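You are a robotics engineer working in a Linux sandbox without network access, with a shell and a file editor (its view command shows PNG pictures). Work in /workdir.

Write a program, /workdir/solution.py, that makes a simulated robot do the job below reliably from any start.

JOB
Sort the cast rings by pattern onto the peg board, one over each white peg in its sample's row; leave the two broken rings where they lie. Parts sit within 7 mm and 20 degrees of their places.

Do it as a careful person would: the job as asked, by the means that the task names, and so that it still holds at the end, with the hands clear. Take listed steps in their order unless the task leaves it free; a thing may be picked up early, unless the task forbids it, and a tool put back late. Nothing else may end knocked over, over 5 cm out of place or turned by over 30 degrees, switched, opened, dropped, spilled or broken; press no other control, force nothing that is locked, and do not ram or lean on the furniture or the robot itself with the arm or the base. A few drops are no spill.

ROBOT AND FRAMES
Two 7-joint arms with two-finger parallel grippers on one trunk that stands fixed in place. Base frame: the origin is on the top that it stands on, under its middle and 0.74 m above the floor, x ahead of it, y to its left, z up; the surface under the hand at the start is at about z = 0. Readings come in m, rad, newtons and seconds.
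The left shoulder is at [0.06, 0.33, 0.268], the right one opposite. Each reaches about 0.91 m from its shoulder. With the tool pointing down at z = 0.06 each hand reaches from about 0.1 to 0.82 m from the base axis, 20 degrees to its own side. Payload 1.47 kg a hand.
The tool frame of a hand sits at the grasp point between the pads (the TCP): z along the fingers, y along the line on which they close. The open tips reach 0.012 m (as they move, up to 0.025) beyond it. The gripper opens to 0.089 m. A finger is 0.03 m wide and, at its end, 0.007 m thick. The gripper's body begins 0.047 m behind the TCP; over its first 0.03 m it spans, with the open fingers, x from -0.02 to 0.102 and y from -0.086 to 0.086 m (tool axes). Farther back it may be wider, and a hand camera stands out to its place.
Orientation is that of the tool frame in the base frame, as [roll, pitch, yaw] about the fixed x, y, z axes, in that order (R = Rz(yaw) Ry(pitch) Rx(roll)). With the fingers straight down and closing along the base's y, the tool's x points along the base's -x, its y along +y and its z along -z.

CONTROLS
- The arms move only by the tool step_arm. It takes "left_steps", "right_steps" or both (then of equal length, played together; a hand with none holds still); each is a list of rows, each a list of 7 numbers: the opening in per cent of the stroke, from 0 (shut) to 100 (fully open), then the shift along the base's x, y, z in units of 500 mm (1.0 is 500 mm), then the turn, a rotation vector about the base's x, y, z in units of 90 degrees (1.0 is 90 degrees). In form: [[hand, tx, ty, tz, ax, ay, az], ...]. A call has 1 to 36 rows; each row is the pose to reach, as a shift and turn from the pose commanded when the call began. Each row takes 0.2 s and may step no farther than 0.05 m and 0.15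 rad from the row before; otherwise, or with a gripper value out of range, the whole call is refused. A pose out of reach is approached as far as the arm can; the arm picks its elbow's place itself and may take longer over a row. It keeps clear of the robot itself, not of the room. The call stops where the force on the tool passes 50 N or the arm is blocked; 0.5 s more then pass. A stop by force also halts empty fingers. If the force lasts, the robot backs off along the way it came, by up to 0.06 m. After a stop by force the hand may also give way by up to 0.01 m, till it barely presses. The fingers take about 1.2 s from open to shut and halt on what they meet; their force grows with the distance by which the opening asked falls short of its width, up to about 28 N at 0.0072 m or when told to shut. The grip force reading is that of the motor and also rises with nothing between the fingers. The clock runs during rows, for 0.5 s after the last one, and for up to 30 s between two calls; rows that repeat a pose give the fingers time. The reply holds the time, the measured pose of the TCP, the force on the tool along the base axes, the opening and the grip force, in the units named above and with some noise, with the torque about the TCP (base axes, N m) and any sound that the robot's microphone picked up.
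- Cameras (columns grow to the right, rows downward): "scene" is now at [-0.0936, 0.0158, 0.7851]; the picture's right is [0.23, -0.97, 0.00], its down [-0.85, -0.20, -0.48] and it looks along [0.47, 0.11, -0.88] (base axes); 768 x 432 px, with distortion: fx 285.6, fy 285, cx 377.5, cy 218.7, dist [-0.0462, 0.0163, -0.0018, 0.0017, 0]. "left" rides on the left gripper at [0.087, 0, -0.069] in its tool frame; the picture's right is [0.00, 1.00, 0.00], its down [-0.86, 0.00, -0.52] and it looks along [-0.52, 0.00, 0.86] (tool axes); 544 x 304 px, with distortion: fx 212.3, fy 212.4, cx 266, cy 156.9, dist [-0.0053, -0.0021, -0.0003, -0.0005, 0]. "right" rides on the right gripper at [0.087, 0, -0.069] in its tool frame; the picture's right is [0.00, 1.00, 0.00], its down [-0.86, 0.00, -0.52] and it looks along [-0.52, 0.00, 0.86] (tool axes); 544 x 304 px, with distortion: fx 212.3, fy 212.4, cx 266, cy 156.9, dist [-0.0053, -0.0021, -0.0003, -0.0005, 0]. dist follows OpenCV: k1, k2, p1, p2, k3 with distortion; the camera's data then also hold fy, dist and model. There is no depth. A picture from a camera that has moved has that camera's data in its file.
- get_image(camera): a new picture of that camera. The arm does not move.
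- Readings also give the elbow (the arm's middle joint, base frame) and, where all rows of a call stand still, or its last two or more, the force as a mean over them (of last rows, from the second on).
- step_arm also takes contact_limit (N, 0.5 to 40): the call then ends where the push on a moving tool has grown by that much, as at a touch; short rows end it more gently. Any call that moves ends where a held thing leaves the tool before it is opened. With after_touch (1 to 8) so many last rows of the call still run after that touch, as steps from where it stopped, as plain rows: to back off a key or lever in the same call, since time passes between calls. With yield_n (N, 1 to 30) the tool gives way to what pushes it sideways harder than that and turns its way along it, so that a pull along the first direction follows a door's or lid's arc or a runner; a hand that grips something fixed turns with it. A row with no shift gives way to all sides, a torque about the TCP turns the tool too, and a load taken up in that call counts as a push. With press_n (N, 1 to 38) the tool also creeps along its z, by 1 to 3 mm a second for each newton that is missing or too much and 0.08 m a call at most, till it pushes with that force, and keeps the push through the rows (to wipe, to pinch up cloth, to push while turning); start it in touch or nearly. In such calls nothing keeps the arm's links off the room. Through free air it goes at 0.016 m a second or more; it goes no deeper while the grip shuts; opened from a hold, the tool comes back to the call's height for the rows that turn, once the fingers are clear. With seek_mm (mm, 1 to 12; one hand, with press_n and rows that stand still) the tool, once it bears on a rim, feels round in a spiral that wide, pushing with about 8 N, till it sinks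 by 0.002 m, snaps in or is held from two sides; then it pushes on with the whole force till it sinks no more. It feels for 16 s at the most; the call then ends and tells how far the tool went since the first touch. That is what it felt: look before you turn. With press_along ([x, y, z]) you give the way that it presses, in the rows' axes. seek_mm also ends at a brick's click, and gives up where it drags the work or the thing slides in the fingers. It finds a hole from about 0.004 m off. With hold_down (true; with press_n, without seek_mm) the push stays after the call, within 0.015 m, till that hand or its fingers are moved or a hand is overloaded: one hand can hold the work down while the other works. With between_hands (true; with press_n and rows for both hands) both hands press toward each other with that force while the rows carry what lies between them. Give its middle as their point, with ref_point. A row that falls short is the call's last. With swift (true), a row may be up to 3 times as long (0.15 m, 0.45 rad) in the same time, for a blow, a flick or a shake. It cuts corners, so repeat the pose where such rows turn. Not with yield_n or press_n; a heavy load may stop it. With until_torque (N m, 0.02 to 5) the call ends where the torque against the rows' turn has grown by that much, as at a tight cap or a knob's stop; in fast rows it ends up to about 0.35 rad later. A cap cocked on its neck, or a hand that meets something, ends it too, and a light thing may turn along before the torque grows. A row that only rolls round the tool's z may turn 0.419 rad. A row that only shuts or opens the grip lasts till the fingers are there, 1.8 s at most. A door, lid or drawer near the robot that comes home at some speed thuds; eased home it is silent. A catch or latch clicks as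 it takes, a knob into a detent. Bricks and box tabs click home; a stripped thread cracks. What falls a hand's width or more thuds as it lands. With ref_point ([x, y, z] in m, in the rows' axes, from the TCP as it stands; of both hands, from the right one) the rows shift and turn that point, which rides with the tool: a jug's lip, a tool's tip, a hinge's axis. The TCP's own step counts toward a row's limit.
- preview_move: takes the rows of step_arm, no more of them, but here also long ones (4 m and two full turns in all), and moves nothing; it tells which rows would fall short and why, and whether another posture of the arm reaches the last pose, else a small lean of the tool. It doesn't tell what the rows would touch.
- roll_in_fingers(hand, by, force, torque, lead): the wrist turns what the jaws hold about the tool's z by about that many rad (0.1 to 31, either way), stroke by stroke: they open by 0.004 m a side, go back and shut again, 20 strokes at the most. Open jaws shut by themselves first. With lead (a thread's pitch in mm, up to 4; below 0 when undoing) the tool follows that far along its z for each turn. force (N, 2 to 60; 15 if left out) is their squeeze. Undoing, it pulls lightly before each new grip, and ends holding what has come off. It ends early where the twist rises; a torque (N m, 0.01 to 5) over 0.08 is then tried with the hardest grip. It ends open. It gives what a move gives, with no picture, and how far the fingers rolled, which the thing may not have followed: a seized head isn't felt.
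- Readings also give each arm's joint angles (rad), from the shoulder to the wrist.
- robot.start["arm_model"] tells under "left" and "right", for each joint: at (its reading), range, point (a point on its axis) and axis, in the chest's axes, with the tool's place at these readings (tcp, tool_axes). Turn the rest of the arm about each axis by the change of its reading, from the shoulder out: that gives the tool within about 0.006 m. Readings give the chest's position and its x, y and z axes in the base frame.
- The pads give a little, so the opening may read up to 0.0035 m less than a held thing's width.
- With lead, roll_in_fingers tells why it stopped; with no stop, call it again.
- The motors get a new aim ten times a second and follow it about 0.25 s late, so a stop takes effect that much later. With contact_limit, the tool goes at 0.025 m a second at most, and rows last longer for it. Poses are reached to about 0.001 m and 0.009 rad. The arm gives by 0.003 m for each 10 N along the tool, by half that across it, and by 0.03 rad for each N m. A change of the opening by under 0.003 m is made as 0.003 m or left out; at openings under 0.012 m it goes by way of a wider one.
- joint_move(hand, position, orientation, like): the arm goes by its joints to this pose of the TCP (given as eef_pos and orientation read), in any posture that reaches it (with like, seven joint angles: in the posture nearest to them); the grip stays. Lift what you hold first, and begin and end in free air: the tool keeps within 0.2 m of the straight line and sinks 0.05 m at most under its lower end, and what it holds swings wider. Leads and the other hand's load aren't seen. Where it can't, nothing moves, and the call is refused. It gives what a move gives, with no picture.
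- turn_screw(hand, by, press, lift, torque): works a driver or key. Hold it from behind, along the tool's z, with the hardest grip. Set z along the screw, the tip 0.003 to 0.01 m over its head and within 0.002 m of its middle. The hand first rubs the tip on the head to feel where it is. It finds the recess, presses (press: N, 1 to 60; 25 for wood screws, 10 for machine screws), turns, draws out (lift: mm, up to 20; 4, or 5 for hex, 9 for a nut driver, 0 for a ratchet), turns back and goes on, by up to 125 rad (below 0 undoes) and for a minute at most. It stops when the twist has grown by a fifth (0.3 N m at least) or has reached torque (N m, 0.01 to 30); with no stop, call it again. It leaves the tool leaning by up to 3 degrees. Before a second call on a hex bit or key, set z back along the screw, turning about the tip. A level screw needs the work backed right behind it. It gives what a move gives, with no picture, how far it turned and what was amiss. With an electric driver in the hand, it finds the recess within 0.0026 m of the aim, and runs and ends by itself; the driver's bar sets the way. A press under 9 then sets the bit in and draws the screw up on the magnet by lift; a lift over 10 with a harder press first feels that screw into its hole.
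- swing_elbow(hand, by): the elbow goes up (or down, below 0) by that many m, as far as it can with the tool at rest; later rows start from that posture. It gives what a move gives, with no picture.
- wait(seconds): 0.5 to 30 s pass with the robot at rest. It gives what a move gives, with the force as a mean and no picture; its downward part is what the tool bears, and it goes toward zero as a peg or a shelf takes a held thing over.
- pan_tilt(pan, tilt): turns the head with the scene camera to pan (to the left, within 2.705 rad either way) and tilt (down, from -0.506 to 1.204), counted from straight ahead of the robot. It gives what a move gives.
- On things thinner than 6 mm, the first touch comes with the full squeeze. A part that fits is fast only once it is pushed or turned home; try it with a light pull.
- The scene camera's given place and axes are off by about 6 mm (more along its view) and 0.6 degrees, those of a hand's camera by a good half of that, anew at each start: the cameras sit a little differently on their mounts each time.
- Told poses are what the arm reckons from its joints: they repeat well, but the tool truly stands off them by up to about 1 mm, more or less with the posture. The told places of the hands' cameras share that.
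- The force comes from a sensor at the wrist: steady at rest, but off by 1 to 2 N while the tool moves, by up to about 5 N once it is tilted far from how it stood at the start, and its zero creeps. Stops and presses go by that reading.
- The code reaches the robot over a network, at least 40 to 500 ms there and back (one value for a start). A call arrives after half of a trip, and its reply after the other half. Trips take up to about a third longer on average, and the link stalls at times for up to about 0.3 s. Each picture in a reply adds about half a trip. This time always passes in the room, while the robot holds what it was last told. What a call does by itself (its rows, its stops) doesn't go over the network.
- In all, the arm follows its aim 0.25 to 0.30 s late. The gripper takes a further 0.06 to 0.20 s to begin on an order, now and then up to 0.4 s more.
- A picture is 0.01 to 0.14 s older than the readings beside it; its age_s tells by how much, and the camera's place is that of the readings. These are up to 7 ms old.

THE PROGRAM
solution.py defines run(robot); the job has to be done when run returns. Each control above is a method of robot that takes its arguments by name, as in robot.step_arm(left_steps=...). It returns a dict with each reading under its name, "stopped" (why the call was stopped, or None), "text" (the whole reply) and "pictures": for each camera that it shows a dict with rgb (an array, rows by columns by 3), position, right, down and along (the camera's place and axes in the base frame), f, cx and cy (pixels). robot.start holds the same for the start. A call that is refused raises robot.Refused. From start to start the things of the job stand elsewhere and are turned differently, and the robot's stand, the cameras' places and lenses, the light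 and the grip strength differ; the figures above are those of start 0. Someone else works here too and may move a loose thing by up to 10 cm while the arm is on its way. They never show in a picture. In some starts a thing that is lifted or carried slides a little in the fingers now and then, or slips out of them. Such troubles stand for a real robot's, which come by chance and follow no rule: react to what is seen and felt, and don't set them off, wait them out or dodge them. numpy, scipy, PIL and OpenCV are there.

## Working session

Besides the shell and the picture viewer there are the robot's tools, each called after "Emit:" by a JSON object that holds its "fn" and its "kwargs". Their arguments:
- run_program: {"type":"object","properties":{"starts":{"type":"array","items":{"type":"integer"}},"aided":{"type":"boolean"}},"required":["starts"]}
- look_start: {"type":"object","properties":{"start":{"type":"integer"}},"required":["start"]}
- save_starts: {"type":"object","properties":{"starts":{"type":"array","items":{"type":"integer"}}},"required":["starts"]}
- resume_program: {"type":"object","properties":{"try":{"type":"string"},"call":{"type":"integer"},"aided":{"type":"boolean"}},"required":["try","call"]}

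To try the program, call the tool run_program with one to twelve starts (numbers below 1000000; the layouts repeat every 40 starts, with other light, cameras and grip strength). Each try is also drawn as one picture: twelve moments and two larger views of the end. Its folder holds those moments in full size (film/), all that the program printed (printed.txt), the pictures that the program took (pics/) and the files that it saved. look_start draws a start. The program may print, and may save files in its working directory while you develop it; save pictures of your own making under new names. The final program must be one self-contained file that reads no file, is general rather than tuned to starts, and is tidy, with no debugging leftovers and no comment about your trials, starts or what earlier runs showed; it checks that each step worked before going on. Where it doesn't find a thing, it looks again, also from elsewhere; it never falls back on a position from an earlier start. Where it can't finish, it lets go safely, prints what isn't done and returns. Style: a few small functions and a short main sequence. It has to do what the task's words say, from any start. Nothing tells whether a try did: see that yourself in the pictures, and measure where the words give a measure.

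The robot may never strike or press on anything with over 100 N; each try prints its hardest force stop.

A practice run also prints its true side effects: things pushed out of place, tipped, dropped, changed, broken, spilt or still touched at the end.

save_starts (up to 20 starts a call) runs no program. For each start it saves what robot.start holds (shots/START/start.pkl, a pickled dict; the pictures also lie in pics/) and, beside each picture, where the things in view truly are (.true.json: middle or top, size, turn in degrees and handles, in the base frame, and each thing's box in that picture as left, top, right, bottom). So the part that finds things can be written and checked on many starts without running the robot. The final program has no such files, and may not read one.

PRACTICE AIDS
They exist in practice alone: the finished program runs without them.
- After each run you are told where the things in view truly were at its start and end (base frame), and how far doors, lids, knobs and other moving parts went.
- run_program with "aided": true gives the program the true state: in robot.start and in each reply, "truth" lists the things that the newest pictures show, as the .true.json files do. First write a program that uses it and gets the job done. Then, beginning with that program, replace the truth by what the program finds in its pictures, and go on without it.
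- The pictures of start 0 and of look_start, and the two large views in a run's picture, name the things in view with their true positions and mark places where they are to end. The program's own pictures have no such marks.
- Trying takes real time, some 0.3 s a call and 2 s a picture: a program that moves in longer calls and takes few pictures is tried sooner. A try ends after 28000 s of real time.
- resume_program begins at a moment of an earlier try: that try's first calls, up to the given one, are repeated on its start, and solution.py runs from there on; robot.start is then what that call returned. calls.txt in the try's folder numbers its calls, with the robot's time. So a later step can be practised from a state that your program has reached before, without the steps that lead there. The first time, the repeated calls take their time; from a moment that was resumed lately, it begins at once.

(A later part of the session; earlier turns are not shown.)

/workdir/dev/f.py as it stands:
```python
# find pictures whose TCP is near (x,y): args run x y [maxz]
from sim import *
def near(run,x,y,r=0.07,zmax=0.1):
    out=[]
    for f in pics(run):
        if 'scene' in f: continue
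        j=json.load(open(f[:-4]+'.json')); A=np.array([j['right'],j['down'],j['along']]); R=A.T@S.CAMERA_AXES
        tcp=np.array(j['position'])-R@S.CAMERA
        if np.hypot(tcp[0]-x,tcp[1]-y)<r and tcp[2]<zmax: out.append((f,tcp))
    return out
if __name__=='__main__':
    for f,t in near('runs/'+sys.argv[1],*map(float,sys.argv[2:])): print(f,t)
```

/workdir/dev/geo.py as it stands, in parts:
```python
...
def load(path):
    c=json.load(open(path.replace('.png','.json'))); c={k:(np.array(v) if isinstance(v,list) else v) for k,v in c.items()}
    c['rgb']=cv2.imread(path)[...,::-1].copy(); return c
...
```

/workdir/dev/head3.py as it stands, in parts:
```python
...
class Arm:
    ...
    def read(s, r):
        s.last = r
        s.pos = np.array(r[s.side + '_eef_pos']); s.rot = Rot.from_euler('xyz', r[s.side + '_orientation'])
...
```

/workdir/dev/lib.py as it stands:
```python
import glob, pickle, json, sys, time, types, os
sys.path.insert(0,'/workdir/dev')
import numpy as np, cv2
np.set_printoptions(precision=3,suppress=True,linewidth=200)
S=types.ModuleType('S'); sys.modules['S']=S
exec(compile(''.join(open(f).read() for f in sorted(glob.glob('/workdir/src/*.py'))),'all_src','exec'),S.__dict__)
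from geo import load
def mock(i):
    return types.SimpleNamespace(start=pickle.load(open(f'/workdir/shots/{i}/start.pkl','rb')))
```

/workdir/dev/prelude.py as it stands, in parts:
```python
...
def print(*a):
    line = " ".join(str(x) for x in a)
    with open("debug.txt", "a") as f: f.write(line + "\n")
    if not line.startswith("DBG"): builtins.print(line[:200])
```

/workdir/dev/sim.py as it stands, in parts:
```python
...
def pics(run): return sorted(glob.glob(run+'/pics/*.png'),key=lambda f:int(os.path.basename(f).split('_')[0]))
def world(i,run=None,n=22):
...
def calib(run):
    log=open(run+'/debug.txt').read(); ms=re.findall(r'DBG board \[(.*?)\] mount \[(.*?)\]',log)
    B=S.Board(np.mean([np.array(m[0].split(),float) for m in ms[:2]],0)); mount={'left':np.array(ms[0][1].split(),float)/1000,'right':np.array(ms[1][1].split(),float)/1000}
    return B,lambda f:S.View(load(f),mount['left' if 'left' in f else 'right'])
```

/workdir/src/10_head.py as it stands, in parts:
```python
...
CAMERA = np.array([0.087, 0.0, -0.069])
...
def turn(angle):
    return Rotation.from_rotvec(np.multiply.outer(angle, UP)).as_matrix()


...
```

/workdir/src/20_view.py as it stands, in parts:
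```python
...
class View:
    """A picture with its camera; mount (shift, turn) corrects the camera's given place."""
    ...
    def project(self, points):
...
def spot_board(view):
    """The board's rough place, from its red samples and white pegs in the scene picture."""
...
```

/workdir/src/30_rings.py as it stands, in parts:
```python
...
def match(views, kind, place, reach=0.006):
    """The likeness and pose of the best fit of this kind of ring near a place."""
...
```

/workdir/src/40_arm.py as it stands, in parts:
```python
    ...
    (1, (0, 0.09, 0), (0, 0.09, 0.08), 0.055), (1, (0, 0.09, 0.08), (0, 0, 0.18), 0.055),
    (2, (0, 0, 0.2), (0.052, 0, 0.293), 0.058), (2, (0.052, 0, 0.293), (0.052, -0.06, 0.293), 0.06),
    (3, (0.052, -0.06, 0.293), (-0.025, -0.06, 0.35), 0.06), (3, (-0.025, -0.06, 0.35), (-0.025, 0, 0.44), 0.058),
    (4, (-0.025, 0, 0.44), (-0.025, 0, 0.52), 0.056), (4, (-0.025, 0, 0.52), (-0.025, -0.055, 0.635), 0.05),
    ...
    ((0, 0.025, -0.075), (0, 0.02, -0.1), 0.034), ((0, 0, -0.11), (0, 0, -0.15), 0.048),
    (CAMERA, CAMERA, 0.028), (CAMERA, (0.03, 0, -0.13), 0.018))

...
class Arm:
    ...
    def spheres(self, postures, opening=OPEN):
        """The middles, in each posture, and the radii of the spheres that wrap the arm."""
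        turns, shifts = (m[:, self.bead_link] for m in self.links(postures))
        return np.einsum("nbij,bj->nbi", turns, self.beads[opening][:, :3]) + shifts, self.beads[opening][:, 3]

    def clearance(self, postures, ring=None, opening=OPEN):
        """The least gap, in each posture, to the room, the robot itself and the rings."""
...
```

```bash
cd /workdir && cat > dev/aims.py <<'E'
from sim import *
rows=[]
for run in sorted(sys.argv[1:]):
    L=open(run+'/debug.txt').read().split('\n'); ms=re.findall(r'DBG board \[(.*?)\] mount \[(.*?)\]','\n'.join(L))
    print(run,'left-right board',(np.array(ms[0][0].split(),float)-np.array(ms[1][0].split(),float))*1000)
    for i,l in enumerate(L):
        if l.startswith('DBG take'): w=l.split(); side,kind=w[2],w[3]; tw=int(w[-3])
        m=re.match(r'DBG aim \((\d), (\d)\) \[(.*?)\] \[(.*?)\]',l)
        if m and m.group(4).strip():
            sh=np.array(m.group(4).split(),float).reshape(-1,2); own=m.group(3).startswith(f'({m.group(1)}, {m.group(2)})')
            n=0
            while 'DBG stop' in L[i+1+n]: n+=1
            if 'DBG put' not in L[i+1+n]: continue
            put=np.array(re.search(r'\[(.*?)\]',L[i+1+n]).group(1).split(),float)
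            print(' ',side[0],kind[:3],m.group(1)+m.group(2),'%4d'%(tw%360),'own' if own else '   ','first %5.1f %5.1f'%tuple(sh[0]),'med %5.1f %5.1f'%tuple(np.median(sh,0)),'stops',n,'put %5.1f %5.1f %5.1f'%tuple(put))
E
python dev/aims.py runs/021_start46 runs/021_start54 runs/021_start49
```

```text
runs/021_start46 left-right board [0.4 0.7 1.5]
  l ban 00    0 own first   0.2   0.7 med   0.4   0.8 stops 0 put   0.2  -0.7  -0.2
  l ban 01    0 own first   0.4   0.9 med   0.5   0.9 stops 0 put   0.4  -0.3   0.2
  l ban 02  270 own first   0.7   1.6 med   0.7   1.0 stops 0 put   0.2  -0.4  -0.1
  l ban 03    0 own first  -0.0   1.4 med   0.1   1.4 stops 1 put   0.0  -0.5  -0.2
  r sig 14    0 own first   0.4   0.3 med   0.6   0.3 stops 1 put   0.3  -0.1   0.3
  r sig 13  180 own first  -0.8  -0.7 med  -0.7  -0.7 stops 1 put  -0.4  -0.5  -0.1
  r sig 10    0 own first   0.4   0.4 med   0.4   0.4 stops 1 put  -0.3   0.4   0.0
  r sig 11  180 own first  -1.0  -0.6 med  -1.6  -0.6 stops 0 put   0.1   0.7   0.2
  r sig 12  180 own first  -1.2  -0.6 med  -1.2  -0.6 stops 1 put  -0.0   0.1  -0.3
  l rib 20  180 own first  -0.5   0.3 med  -1.1  -0.9 stops 1 put   0.4  -0.0   0.0
  r rib 24  180 own first  -1.1  -0.7 med  -0.8  -0.0 stops 1 put  -0.1   0.0   0.2
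  r rib 23  180 own first  -1.0  -0.5 med  -0.9   0.2 stops 0 put  -0.3   0.1   0.2
  l rib 21    0 own first   0.1   1.6 med   0.2   1.6 stops 0 put  -0.3  -0.1  -0.3
  r rib 22  180 own first  -1.1  -0.7 med  -1.1  -0.7 stops 0 put   0.6   0.2   0.4
  l ova 30  180 own first  -0.5  -0.1 med  -0.9  -1.0 stops 2 put   0.6   0.1   2.7
  r ova 34    0 own first   0.6   0.4 med   0.7   0.4 stops 1 put   0.3  -0.4   0.2
  r ova 31  180 own first  -1.1   0.1 med  -1.8  -0.7 stops 4 put   1.1   0.5  13.4
  r ova 33  180 own first  -1.2  -0.1 med  -1.2  -0.1 stops 0 put  -0.1   0.4   0.1
  r ova 32  180 own first  -1.3  -0.3 med  -3.0  -0.3 stops 4 put   1.2   0.5  12.4
  l ban 04    0 own first   0.6   1.8 med   0.6   1.8 stops 0 put   0.2  -0.2   0.1
runs/021_start49 left-right board [-0.3 -0.7 -1.7]
  r ban 00  180 own first  -1.2  -0.1 med  -1.6  -1.0 stops 1 put  -0.1   1.1   0.4
  l ban 01  180 own first  -0.6  -0.9 med  -1.3  -1.5 stops 4 put   0.4   0.4  12.9
  l ban 02  180     first  -1.8  -2.0 med  -1.8  -2.0 stops 4 put   0.7   0.2  14.1
  l ban 02   45 own first  -0.5  -0.7 med  -0.4  -0.5 stops 0 put  -0.1   0.3   0.2
  l ban 03    0 own first  -0.1  -0.4 med  -0.1  -0.4 stops 0 put   0.3   0.2   0.4
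  l sig 10    0 own first   0.3  -0.3 med   0.3  -0.2 stops 1 put   0.2   0.2   0.6
  r sig 14  180 own first  -1.1  -0.3 med  -0.6   0.2 stops 0 put   0.0  -0.5   0.4
  r sig 13    0 own first  -0.1   0.8 med   0.0   0.8 stops 0 put   0.4  -0.4   0.1
  r sig 12  180 own first  -1.4  -0.3 med  -0.7  -0.3 stops 1 put   0.1   0.3   0.4
  l sig 11  180     first  -1.3  -0.8 med  -1.3  -1.3 stops 4 put   0.1   0.5   6.8
  l rib 20  180     first  -1.5  -1.6 med  -1.8  -2.6 stops 4 put   0.4   0.3  12.8
  r rib 24  180 own first  -1.0  -0.6 med  -0.8   0.5 stops 0 put  -0.1   0.4   0.0
  r rib 23    0 own first   0.1   0.8 med   0.1   0.8 stops 1 put  -0.0   0.4   0.1
  r rib 22    0 own first   0.2   0.7 med   0.3   0.7 stops 0 put   0.1  -0.1   0.2
runs/021_start54 left-right board [ 1.2  0.8 -1.1]
  l ban 00  180 own first   0.5  -0.3 med   0.2  -0.9 stops 0 put  -0.2  -0.5   0.3
  l ban 01  180 own first   0.3  -0.1 med  -0.2  -0.7 stops 0 put   0.2  -0.7   0.1
  l ban 02    0 own first   0.9   0.9 med   0.9   1.0 stops 1 put   0.3   0.1   0.2
  l ban 03    0 own first   0.8   0.6 med   0.8   0.7 stops 1 put   0.4  -0.4   0.4
  l ban 04    0 own first   0.7   0.7 med   1.0   0.7 stops 0 put   0.5   0.9   0.3
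  r sig 10  180 own first  -2.0  -1.3 med  -2.5  -2.3 stops 0 put   0.0  -0.0   0.0
  r sig 14  180 own first  -1.9  -1.2 med  -1.5  -0.5 stops 0 put  -0.4   0.1  -0.4
  r sig 13    0 own first  -0.3  -0.1 med  -0.1  -0.1 stops 0 put   0.1   0.3   0.3
  r sig 12  180 own first  -2.4  -1.1 med  -2.4  -1.1 stops 1 put  -0.3   0.1  -0.2
  r sig 11    0 own first  -0.4  -0.4 med  -0.1  -0.4 stops 1 put  -0.1  -0.0   0.1
  r rib 24  180 own first  -1.8  -0.9 med  -1.7  -0.3 stops 1 put  -0.4  -0.1   0.1
  l rib 20    0 own first   1.2   1.0 med   1.2   1.0 stops 0 put   0.2   0.1   0.1
  r rib 23  180 own first  -1.7  -1.0 med  -1.7  -0.4 stops 4 put   0.1  -0.2   6.0
  l rib 21    0 own first   0.7   0.8 med   0.7   0.8 stops 2 put  -0.8  -0.4   1.7
  l rib 22  180 own first  -0.6  -0.4 med  -1.6  -0.4 stops 0 put   0.1   0.2   0.1
  l ova 30  180 own first  -0.2  -0.3 med  -0.9  -0.9 stops 4 put   1.1  -0.8  10.9
  r ova 34  195     first  -1.5  -0.4 med  -1.8   0.0 stops 1 put   0.6  -0.0   0.2
  r ova 33  180 own first  -2.5  -1.2 med  -2.0  -0.5 stops 0 put   0.4  -0.4   0.1
  r ova 32    0 own first  -0.2   0.1 med  -0.0   0.1 stops 0 put   0.7   0.0   0.0
  l ova 31  180 own first  -0.5  -0.1 med  -1.2  -0.1 stops 4 put   0.4  -0.5  12.1
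```

```bash
cd /workdir && grep -E "walls|card" runs/021_start44/debug.txt; grep -E "walls|card" runs/021_start46/debug.txt | head -7; cat > dev/b.py <<'E'
from sim import *
w=world(4,'runs/021_start44'); a=w.arms[0]
q=np.array([[1.798,-0.735,0.005,2.979,0.003,1.244,-0.899],[1.9842,-0.7624,0,2.9285,0.01,1.4754,0.0172]])
m,r=a.spheres(q)
for k in range(2):
    i=np.argmax(m[k,:,1]+r); print(m[k,i],r[i],a.bead_link[i],m[k,i,1]+r[i])
print(a.clearance(q), a.limits.T)
E
python dev/b.py | grep -v DBG; python dev/f.py 021_start46 0.533 0.194 0.07 0.12; ls runs/021_start44/film | head -20
```

```text
DBG card 0.45 [0.4422 0.0002 0.0387]
DBG walls 0.65 0.53 559567
DBG card 0.45 [0.4228 0.0024 0.0387]
DBG walls 0.635 0.53 558877
DBG walls 0.635 0.53 553302
DBG card 0.54 [ 0.4748 -0.0536 -0.0227]
DBG walls 0.69 0.47 602118
DBG card 0.54 [ 0.4603 -0.0548 -0.0227]
DBG walls 0.675 0.47 601241
DBG walls 0.675 0.48 600386
DBG walls 0.68 0.48 600055
DBG walls 0.68 0.48 598583
runs/021_start46/pics/260_left.png [0.536 0.203 0.075]
runs/021_start46/pics/644_left.png [0.53  0.204 0.076]
runs/021_start46/pics/673_left.png [0.533 0.204 0.076]
runs/021_start46/pics/690_left.png [0.48  0.21  0.073]
00_0s.png
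01_17s.png
02_30s.png
03_47s.png
04_77s.png
05_100s.png
06_112s.png
07_137s.png
08_168s.png
09_200s.png
10_225s.png
11_254s.pngTraceback (most recent call last):
  File "/workdir/dev/b.py", line 2, in <module>
    w=world(4,'runs/021_start44'); a=w.arms[0]
  File "/workdir/dev/sim.py", line 27, in world
    for m in re.finditer(r'DBG identify \[.*?\] (\w+) (0\.[789]\d?) .*\[(.*?)\]',log[:log.index('DBG take')]):
                                                                                      ~~~~~~~~~^^^^^^^^^^^^
ValueError: substring not found
```

View /workdir/runs/021_start44/film.png

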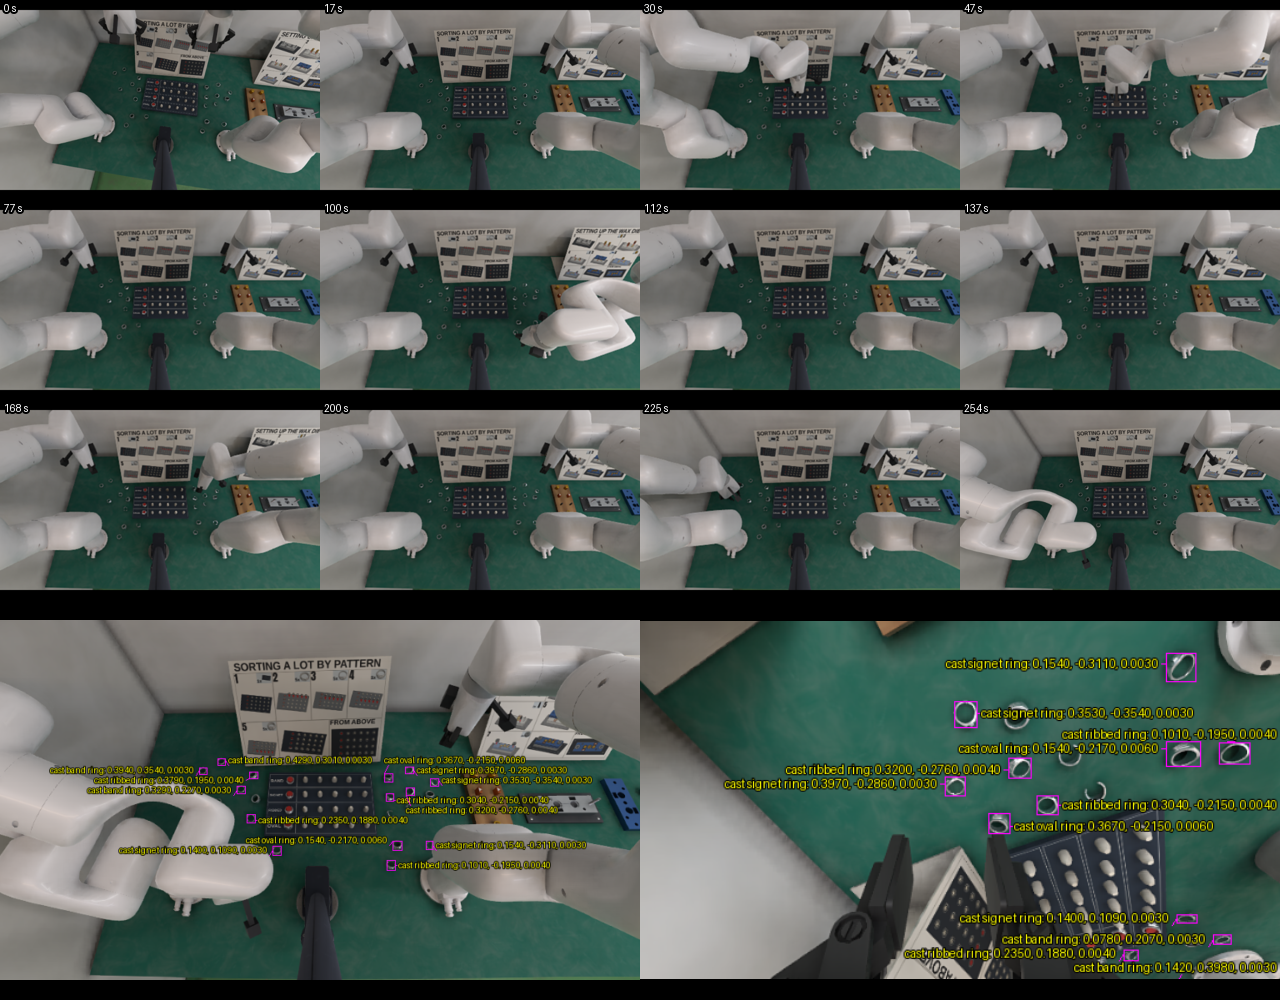

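```bash
cd /workdir && sed -i "s/log\[:log.index('DBG take')\]/log[:log.find('DBG take')]/" dev/sim.py && python dev/b.py | grep -v DBG; cat > dev/c.py <<'E'
from sim import *
run='runs/021_start46'; B,V=calib(run); ims=[]
card=np.array([0.4603,-0.0548,-0.0227]); up=np.array([0.5,0,0.866])
c=np.array([(0,-.21,0),(0,.21,0),(0,.21,0),(0,-.21,0),(0,-.21,0)])+np.outer([0,0,0.297,0.297,0],up)
pts=np.vstack([np.linspace(a,b,100) for a,b in zip(c,c[1:])]+[np.linspace((0,.21,0),(0.2,.21,0),40)])@S.turn(card[2]).T+card*(1,1,0)
from f import near
fs=[f for f,t in near(run,0.5,0.22,0.1,0.2)]; print(fs)
for f in [fs[0],fs[1],f'{run}/pics/260_left.png',f'{run}/pics/644_left.png']:
    v=V(f); im=cv2.resize(np.ascontiguousarray(v.rgb.astype(np.uint8)[...,::-1]),None,fx=1.5,fy=1.5)
    for p in v.project(pts[(pts-v.place)@v.axes[2]>0.02])*1.5+0.25: cv2.circle(im,tuple(p.round().astype(int)),1,(0,0,255),-1)
    ims.append(im)
cv2.imwrite('/tmp/m.png',np.vstack([np.hstack(ims[:2]),np.hstack(ims[2:])]))
E
python dev/c.py
```

```text
[0.095 0.484 0.52 ] 0.06 2 0.5439029482097566
[0.126 0.481 0.516] 0.06 2 0.5408696946863274
[-0.001  0.002] [[-3.054 -2.025 -3.054 -0.052 -3.054 -1.658 -3.054]
 [ 3.054  2.059  3.054  3.159  3.054  3.107  3.054]]
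['runs/021_start46/pics/130_left.png', 'runs/021_start46/pics/260_left.png', 'runs/021_start46/pics/283_left.png', 'runs/021_start46/pics/286_left.png', 'runs/021_start46/pics/288_left.png', 'runs/021_start46/pics/644_left.png', 'runs/021_start46/pics/666_left.png', 'runs/021_start46/pics/669_left.png', 'runs/021_start46/pics/671_left.png', 'runs/021_start46/pics/673_left.png', 'runs/021_start46/pics/686_left.png', 'runs/021_start46/pics/688_left.png', 'runs/021_start46/pics/690_left.png']
```

View /tmp/m.png

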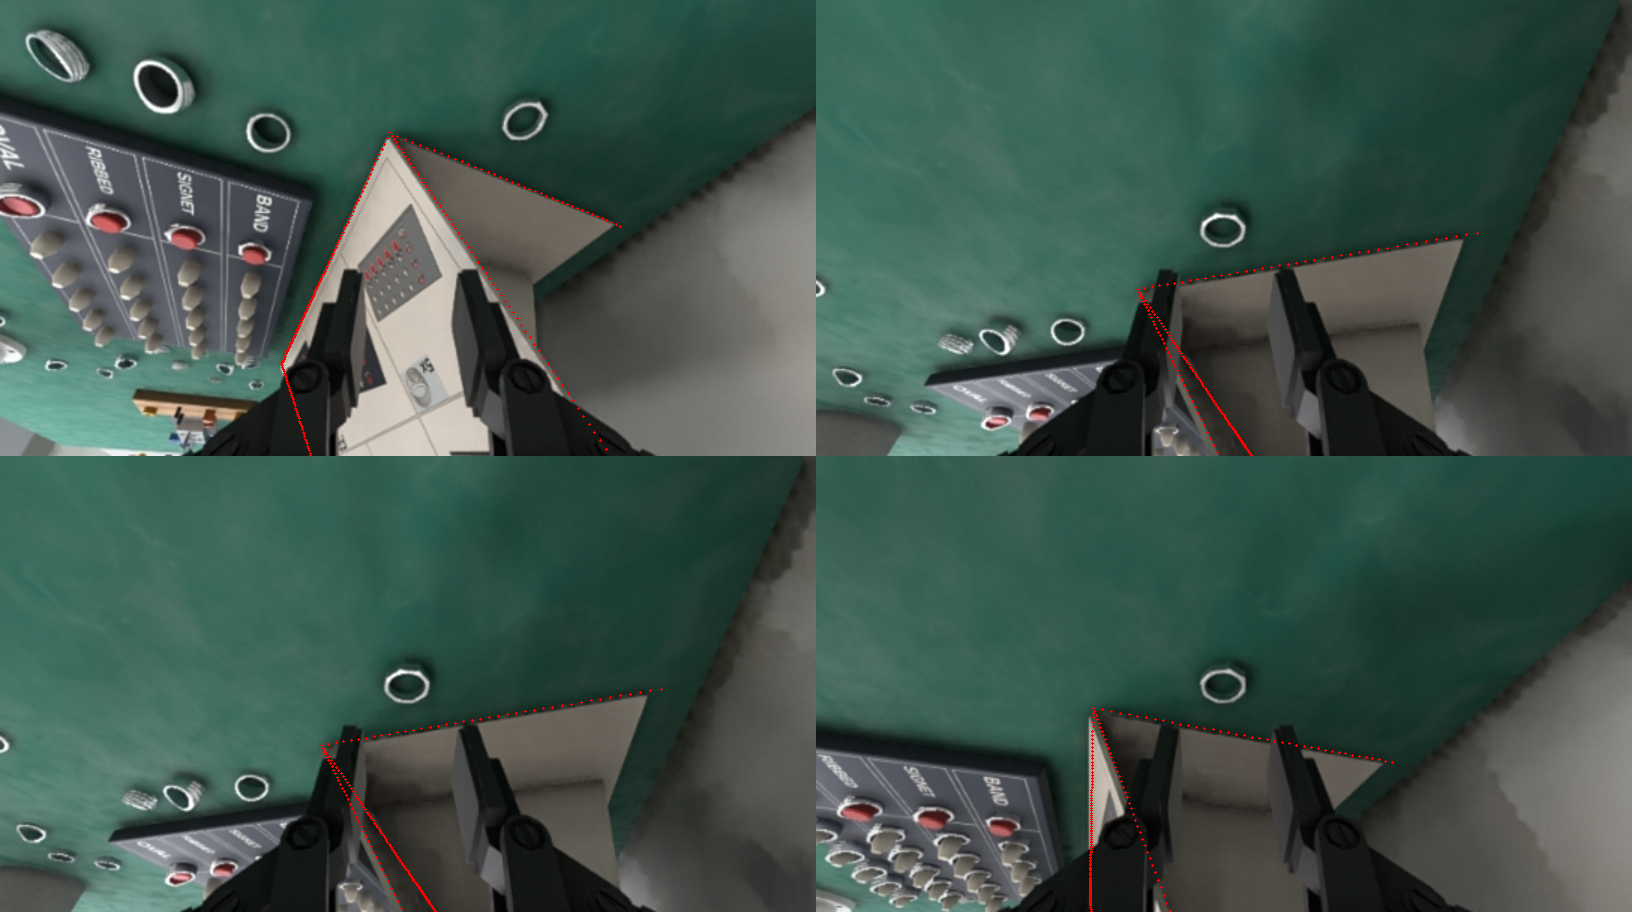

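```bash
cd /workdir && awk '$1>=240 && $1<=265' runs/021_start46/calls.txt | paste - - - ; cat runs/021_start46/pics/260_left.json | tr -d ' \n' | cut -c1-400
```

```text
240 410.0 s get_image	241 412.0 s joint_move	242 412.1 s get_image
243 418.7 s joint_move	244 421.0 s joint_move	245 421.1 s get_image
246 428.2 s joint_move	247 429.4 s joint_move	248 429.5 s get_image
249 431.5 s joint_move	250 431.6 s get_image	251 436.3 s joint_move
252 442.5 s joint_move	253 442.8 s get_image	254 444.0 s step_arm
255 446.1 s step_arm	256 447.7 s step_arm	257 449.0 s step_arm
258 451.3 s joint_move	259 453.4 s joint_move	260 453.6 s get_image
261 455.6 s step_arm	262 458.7 s step_arm	263 459.9 s step_arm
264 461.0 s step_arm	265 462.4 s step_arm	
{"position":[0.5635,0.2986,0.1254],"right":[0.961,-0.2763,-0.0047],"down":[-0.1998,-0.7066,0.6789],"along":[-0.1908,-0.6514,-0.7343],"f":212.3,"cx":266.0,"cy":156.9,"fy":212.4,"dist":[-0.0053,-0.0021,-0.0003,-0.0005,0],"model":"radial","age_s":0.078}
```

```bash
cd /workdir && cat > solution.py <<'E'
import numpy as np
def run(robot):
    np.set_printoptions(precision=4, suppress=True)
    d = -np.array([0.318 * np.cos(1.29), 0.318 * np.sin(1.29), 1]) * 0.0015 / 0.5
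    for k in range(12):
        robot.step_arm(left_steps=[[40, *d, 0, 0, 0]])
        r = robot.wait(seconds=0.5)
        print(np.array(r["left_eef_pos"]), r["left_wrist_force"], r["left_torque"])
        if np.linalg.norm(r["left_wrist_force"]) > 7: break
    print(r["left_joint angles"])
    robot.pan_tilt(pan=0.35, tilt=0.8)
    robot.get_image(camera="scene")
    robot.get_image(camera="right")
E
```

```text
(no output)
```

Emit:
{"fn": "resume_program", "kwargs": {"try": "021_start46", "call": 261}}

```text
start 46: the program ran to its end; ended at 482 s after 27 calls; force stops 0; side effects: none; picture: runs/022_start46/film.png
truly, at the start (base frame, m): cast band ring middle [0.417, 0.287, 0.003], turned 20.0 degrees; cast band ring middle [0.042, 0.168, 0.003], turned 136.0 degrees; cast band ring middle [0.085, 0.114, 0.003], turned 47.0 degrees; cast band ring middle [0.377, 0.222, 0.003], turned 7.0 degrees; cast band ring middle [0.532, 0.194, 0.003], turned 67.0 degrees; cast signet ring middle [0.149, 0.112, 0.003], turned -133.0 degrees; cast signet ring middle [0.364, -0.375, 0.003], turned 100.0 degrees; cast signet ring middle [0.204, -0.402, 0.003], turned -67.0 degrees; cast signet ring middle [0.428, -0.37, 0.003], turned -103.0 degrees; cast signet ring middle [0.26, 0.221, 0.003], turned -166.0 degrees; cast ribbed ring middle [0.295, 0.132, 0.004], turned 24.0 degrees; cast ribbed ring middle [0.348, -0.251, 0.004], turned 118.0 degrees; cast ribbed ring middle [0.398, 0.13, 0.004], turned -131.0 degrees; cast ribbed ring middle [0.378, -0.302, 0.004], turned -46.0 degrees; cast oval ring middle [0.134, -0.225, 0.006], turned -137.0 degrees; cast oval ring middle [0.413, -0.255, 0.006], turned 175.0 degrees
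truly, at the end (base frame, m): cast band ring middle [0.402, -0.058, 0.017], turned -179.0 degrees; cast band ring middle [0.15, 0.031, 0.003], turned 47.0 degrees; cast band ring middle [0.402, -0.016, 0.017], turned 180.0 degrees; cast band ring middle [0.532, 0.194, 0.003], turned 67.0 degrees; cast signet ring middle [0.149, 0.112, 0.003], turned -133.0 degrees; cast signet ring middle [0.364, -0.375, 0.003], turned 100.0 degrees; cast signet ring middle [0.204, -0.402, 0.003], turned -67.0 degrees; cast signet ring middle [0.428, -0.37, 0.003], turned -103.0 degrees; cast signet ring middle [0.26, 0.221, 0.003], turned -166.0 degrees; cast ribbed ring middle [0.295, 0.132, 0.004], turned 24.0 degrees; cast ribbed ring middle [0.348, -0.251, 0.004], turned 118.0 degrees; cast ribbed ring middle [0.398, 0.13, 0.004], turned -131.0 degrees; cast ribbed ring middle [0.378, -0.302, 0.004], turned -46.0 degrees; cast oval ring middle [0.134, -0.225, 0.006], turned -137.0 degrees; cast oval ring middle [0.413, -0.255, 0.006], turned 175.0 degrees; cast oval ring middle [0.249, -0.318, 0.006], turned -141.0 degrees
[ 0.4022 -0.102   0.0714] [1.0, 0.2, -0.4] [-0.01, 0.16, 0.0]
[ 0.4022 -0.1032  0.0696] [1.2, 0.2, -0.2] [-0.02, 0.19, 0.01]
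[ 0.4022 -0.103   0.0683] [1.5, 0.1, 0.1] [-0.01, 0.22, 0.01]
[ 0.4016 -0.1037  0.0672] [1.3, 0.3, -0.2] [-0.03, 0.2, 0.01]
[ 0.4015 -0.1048  0.0649] [1.4, 0.1, -0.3] [-0.02, 0.21, 0.01]
[ 0.4016 -0.1047  0.0639] [1.5, -0.2, -0.2] [0.04, 0.23, 0.01]
[ 0.4015 -0.1059  0.0617] [1.3, -0.1, -0.3] [0.01, 0.2, 0.01]
[ 0.4016 -0.1057  0.0608] [1.2, 0.3, -0.3] [-0.03, 0.18, 0.0]
[ 0.4016 -0.1065  0.0592] [1.3, 0.0, -0.4] [0.01, 0.2, 0.0]
[ 0.4013 -0.1072  0.0579] [1.0, 0.1, -0.8] [-0.01, 0.15, 0.01]
[ 0.4013 -0.1071  0.0554] [1.1, -0.2, -0.6] [0.03, 0.17, 0.01]
[ 0.4012 -0.1081  0.0545] [1.5, -0.1, -0.2] [0.02, 0.22, 0.01]
[0.916, 0.51, -0.009, 1.878, 0.01, 0.756, 2.473]
```

```bash
cd /workdir && grep -n -B9 pan_tilt runs/021_start46/calls.txt | sed -n 7,18p; ls runs/021_start46/pics | grep -E "scene.png"
```

```text
220-220 380.7 s joint_move
221-221 380.8 s get_image
222-222 385.2 s joint_move
223-223 387.0 s joint_move
224-224 387.1 s get_image
225-225 388.2 s step_arm
226-226 389.7 s step_arm
227-227 390.7 s step_arm
228-228 392.5 s joint_move
229:229 393.6 s pan_tilt
--
587-587 979.6 s joint_move
000_scene.png
008_scene.png
267_scene.png
651_scene.png
```

Emit:
{"fn": "resume_program", "kwargs": {"try": "021_start46", "call": 225}}

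```text
start 46: the program ran to its end; ended at 414 s after 27 calls; force stops 0; side effects: ring lot leaflet is still touched; picture: runs/023_start46/film.png
truly, at the start (base frame, m): cast band ring middle [0.417, 0.287, 0.003], turned 20.0 degrees; cast band ring middle [0.042, 0.168, 0.003], turned 136.0 degrees; cast band ring middle [0.085, 0.114, 0.003], turned 47.0 degrees; cast band ring middle [0.377, 0.222, 0.003], turned 7.0 degrees; cast band ring middle [0.532, 0.194, 0.003], turned 67.0 degrees; cast signet ring middle [0.149, 0.112, 0.003], turned -133.0 degrees; cast signet ring middle [0.364, -0.375, 0.003], turned 100.0 degrees; cast signet ring middle [0.204, -0.402, 0.003], turned -67.0 degrees; cast signet ring middle [0.428, -0.37, 0.003], turned -103.0 degrees; cast signet ring middle [0.26, 0.221, 0.003], turned -166.0 degrees; cast ribbed ring middle [0.295, 0.132, 0.004], turned 24.0 degrees; cast ribbed ring middle [0.348, -0.251, 0.004], turned 118.0 degrees; cast ribbed ring middle [0.398, 0.13, 0.004], turned -131.0 degrees; cast ribbed ring middle [0.378, -0.302, 0.004], turned -46.0 degrees; cast oval ring middle [0.134, -0.225, 0.006], turned -137.0 degrees; cast oval ring middle [0.413, -0.255, 0.006], turned 175.0 degrees
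truly, at the end (base frame, m): cast band ring middle [0.402, -0.058, 0.017], turned -179.0 degrees; cast band ring middle [0.12, 0.06, 0.003], turned 176.0 degrees; cast band ring middle [0.15, 0.031, 0.003], turned 47.0 degrees; cast band ring middle [0.402, -0.016, 0.017], turned 180.0 degrees; cast band ring middle [0.532, 0.194, 0.003], turned 67.0 degrees; cast signet ring middle [0.149, 0.112, 0.003], turned -133.0 degrees; cast signet ring middle [0.364, -0.375, 0.003], turned 100.0 degrees; cast signet ring middle [0.204, -0.402, 0.003], turned -67.0 degrees; cast signet ring middle [0.428, -0.37, 0.003], turned -103.0 degrees; cast signet ring middle [0.26, 0.221, 0.003], turned -166.0 degrees; cast ribbed ring middle [0.295, 0.132, 0.004], turned 24.0 degrees; cast ribbed ring middle [0.348, -0.251, 0.004], turned 118.0 degrees; cast ribbed ring middle [0.398, 0.13, 0.004], turned -131.0 degrees; cast ribbed ring middle [0.378, -0.302, 0.004], turned -46.0 degrees; cast oval ring middle [0.134, -0.225, 0.006], turned -137.0 degrees; cast oval ring middle [0.413, -0.255, 0.006], turned 175.0 degrees
[0.5334 0.1945 0.0456] [0.9, -0.2, -0.5] [0.02, 0.12, -0.02]
[0.5333 0.1933 0.0438] [0.9, -0.2, -0.2] [0.04, 0.14, -0.02]
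[0.5333 0.1936 0.0425] [0.9, -0.3, -0.3] [0.05, 0.14, -0.02]
[0.5327 0.1931 0.0408] [1.3, 0.8, 0.0] [-0.08, 0.17, 0.0]
[0.5327 0.1921 0.04  ] [0.9, 2.1, 0.9] [-0.23, 0.12, -0.01]
[0.5327 0.1913 0.0385] [0.3, 1.9, 0.6] [-0.22, 0.06, -0.01]
[0.533  0.1915 0.0364] [0.4, 1.4, 0.3] [-0.14, 0.08, -0.01]
[0.533  0.1907 0.035 ] [1.2, 1.6, 0.2] [-0.18, 0.16, 0.0]
[0.5329 0.19   0.0339] [0.8, 1.5, -0.7] [-0.15, 0.12, -0.01]
[0.532 0.19  0.032] [1.1, 0.6, -0.6] [-0.07, 0.15, 0.0]
[0.5323 0.1894 0.0308] [1.1, 1.5, -0.3] [-0.14, 0.16, -0.02]
[0.5325 0.1883 0.0288] [1.2, 1.1, 0.2] [-0.09, 0.16, -0.02]
[0.209, 0.41, 0.023, 2.138, 0.333, 0.628, 1.248]
```

```bash
cd /workdir && ls runs/023_start46/pics | tail -6; cat > dev/c.py <<'E'
from sim import *
w=world(6,'runs/021_start46'); a=w.arms[0]; q=np.array([[0.209, 0.41, 0.023, 2.138, 0.333, 0.628, 1.248]])
m,r=a.spheres(q); ims=[]
for f in pics('runs/023_start46')[-2:]:
    v=S.View(load(f),hand='scene' not in f); k=3 if 'scene' in f else 3
    im=cv2.resize(np.ascontiguousarray(v.rgb.astype(np.uint8)[...,::-1]),None,fx=k,fy=k,interpolation=cv2.INTER_CUBIC)
    mask=np.zeros(im.shape[:2],np.uint8)
    for c,rad in zip(m[0],r):
        d=(c-v.place)@v.axes[2]
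        if d>0.05: cv2.circle(mask,tuple((v.project(c)*k+1).round().astype(int)),int(rad/d*v.picture['f']*k),255,-1)
    cv2.drawContours(im,cv2.findContours(mask,cv2.RETR_LIST,cv2.CHAIN_APPROX_NONE)[0],-1,(0,0,255),1)
    c=(v.project(np.array([0.53,0.22,0.17]))*k).astype(int); print(c)
    if 'scene' in f: ims.append(im[max(c[1]-350,0):c[1]+300,c[0]-450:c[0]+350])
cv2.imwrite('/tmp/m.png',ims[0])
E
python dev/c.py | grep -v DBG
```

```text
290_scene.json
290_scene.png
291_right.json
291_right.png
[1161  641]
[ 931 1226]
```

View /tmp/m.png

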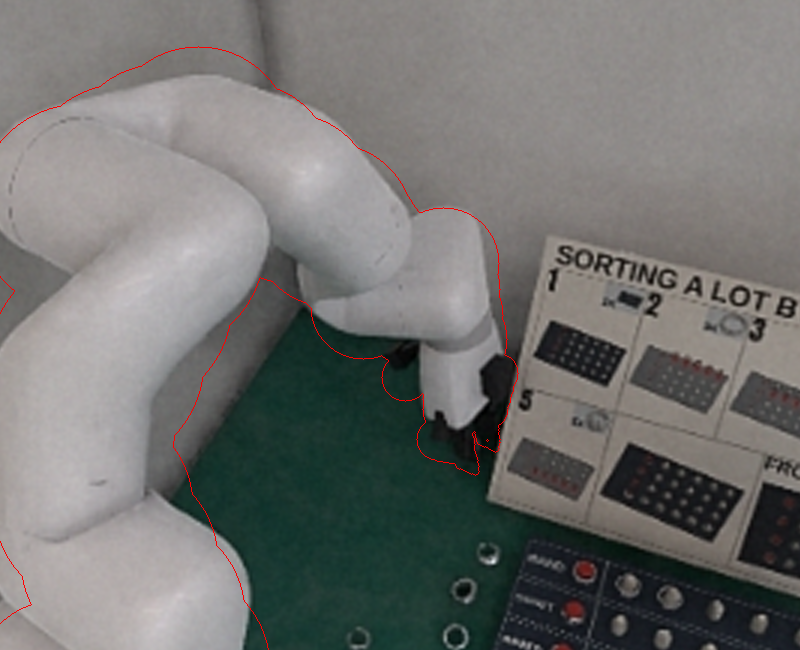

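```bash
cd /workdir && python - <<'E'
def sub(p,pairs):
    s=open(p).read()
    for a,b in pairs:
        assert a in s,(p,a)
        s=s.replace(a,b)
    open(p,'w').write(s)
sub('src/40_arm.py',[
("(2, (0, 0, 0.2), (0.052, 0, 0.293), 0.058), (2, (0.052, 0, 0.293), (0.052, -0.06, 0.293), 0.06),","(2, (0, 0, 0.2), (0.052, 0, 0.293), 0.07), (2, (0.052, 0, 0.293), (0.052, -0.06, 0.293), 0.076),"),
("(3, (0.052, -0.06, 0.293), (-0.025, -0.06, 0.35), 0.06), (3, (-0.025, -0.06, 0.35), (-0.025, 0, 0.44), 0.058),","(3, (0.052, -0.06, 0.293), (-0.025, -0.06, 0.35), 0.07), (3, (-0.025, -0.06, 0.35), (-0.025, 0, 0.44), 0.065),"),
("    (CAMERA, CAMERA, 0.028),","    ((-0.046, 0.018, -0.105), (-0.046, 0.018, -0.15), 0.02), (CAMERA, CAMERA, 0.028),")])
E
cat > dev/c.py <<'E'
from sim import *
ims=[]
for run,st in (('runs/021_start46',6),('runs/021_start54',14),('runs/021_start44',4)):
  w=world(st,run); B,V=calib(run)
  f=[f for f in pics(run) if 'scene' in f][1]; v=S.View(load(f),hand=False); v.place-=(S.spot_board(v).pose-B.pose)*(1,1,0); k=4
  im=cv2.resize(np.ascontiguousarray(v.rgb.astype(np.uint8)[...,::-1]),None,fx=k,fy=k,interpolation=cv2.INTER_CUBIC)
  for a in w.arms:
    m,r=a.spheres(a.rest_posture[None]); mask=np.zeros(im.shape[:2],np.uint8)
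    for c,rad in zip(m[0],r):
        d=(c-v.place)@v.axes[2]
        if d>0.05: cv2.circle(mask,tuple((v.project(c)*k+1.5).round().astype(int)),int(rad/d*v.picture['f']*k),255,-1)
    cv2.drawContours(im,cv2.findContours(mask,cv2.RETR_LIST,cv2.CHAIN_APPROX_NONE)[0],-1,(0,0,255),1)
    c=(v.project(a.rest[0]+0.1*S.UP)*k).astype(int); y=max(c[1]-200,0); ims.append(im[y:y+440,c[0]-260:c[0]+260])
cv2.imwrite('/tmp/m.png',np.vstack([np.hstack(ims[::2]),np.hstack(ims[1::2])]))
E
python dev/c.py | grep -v DBG
```

```text
(no output)
```

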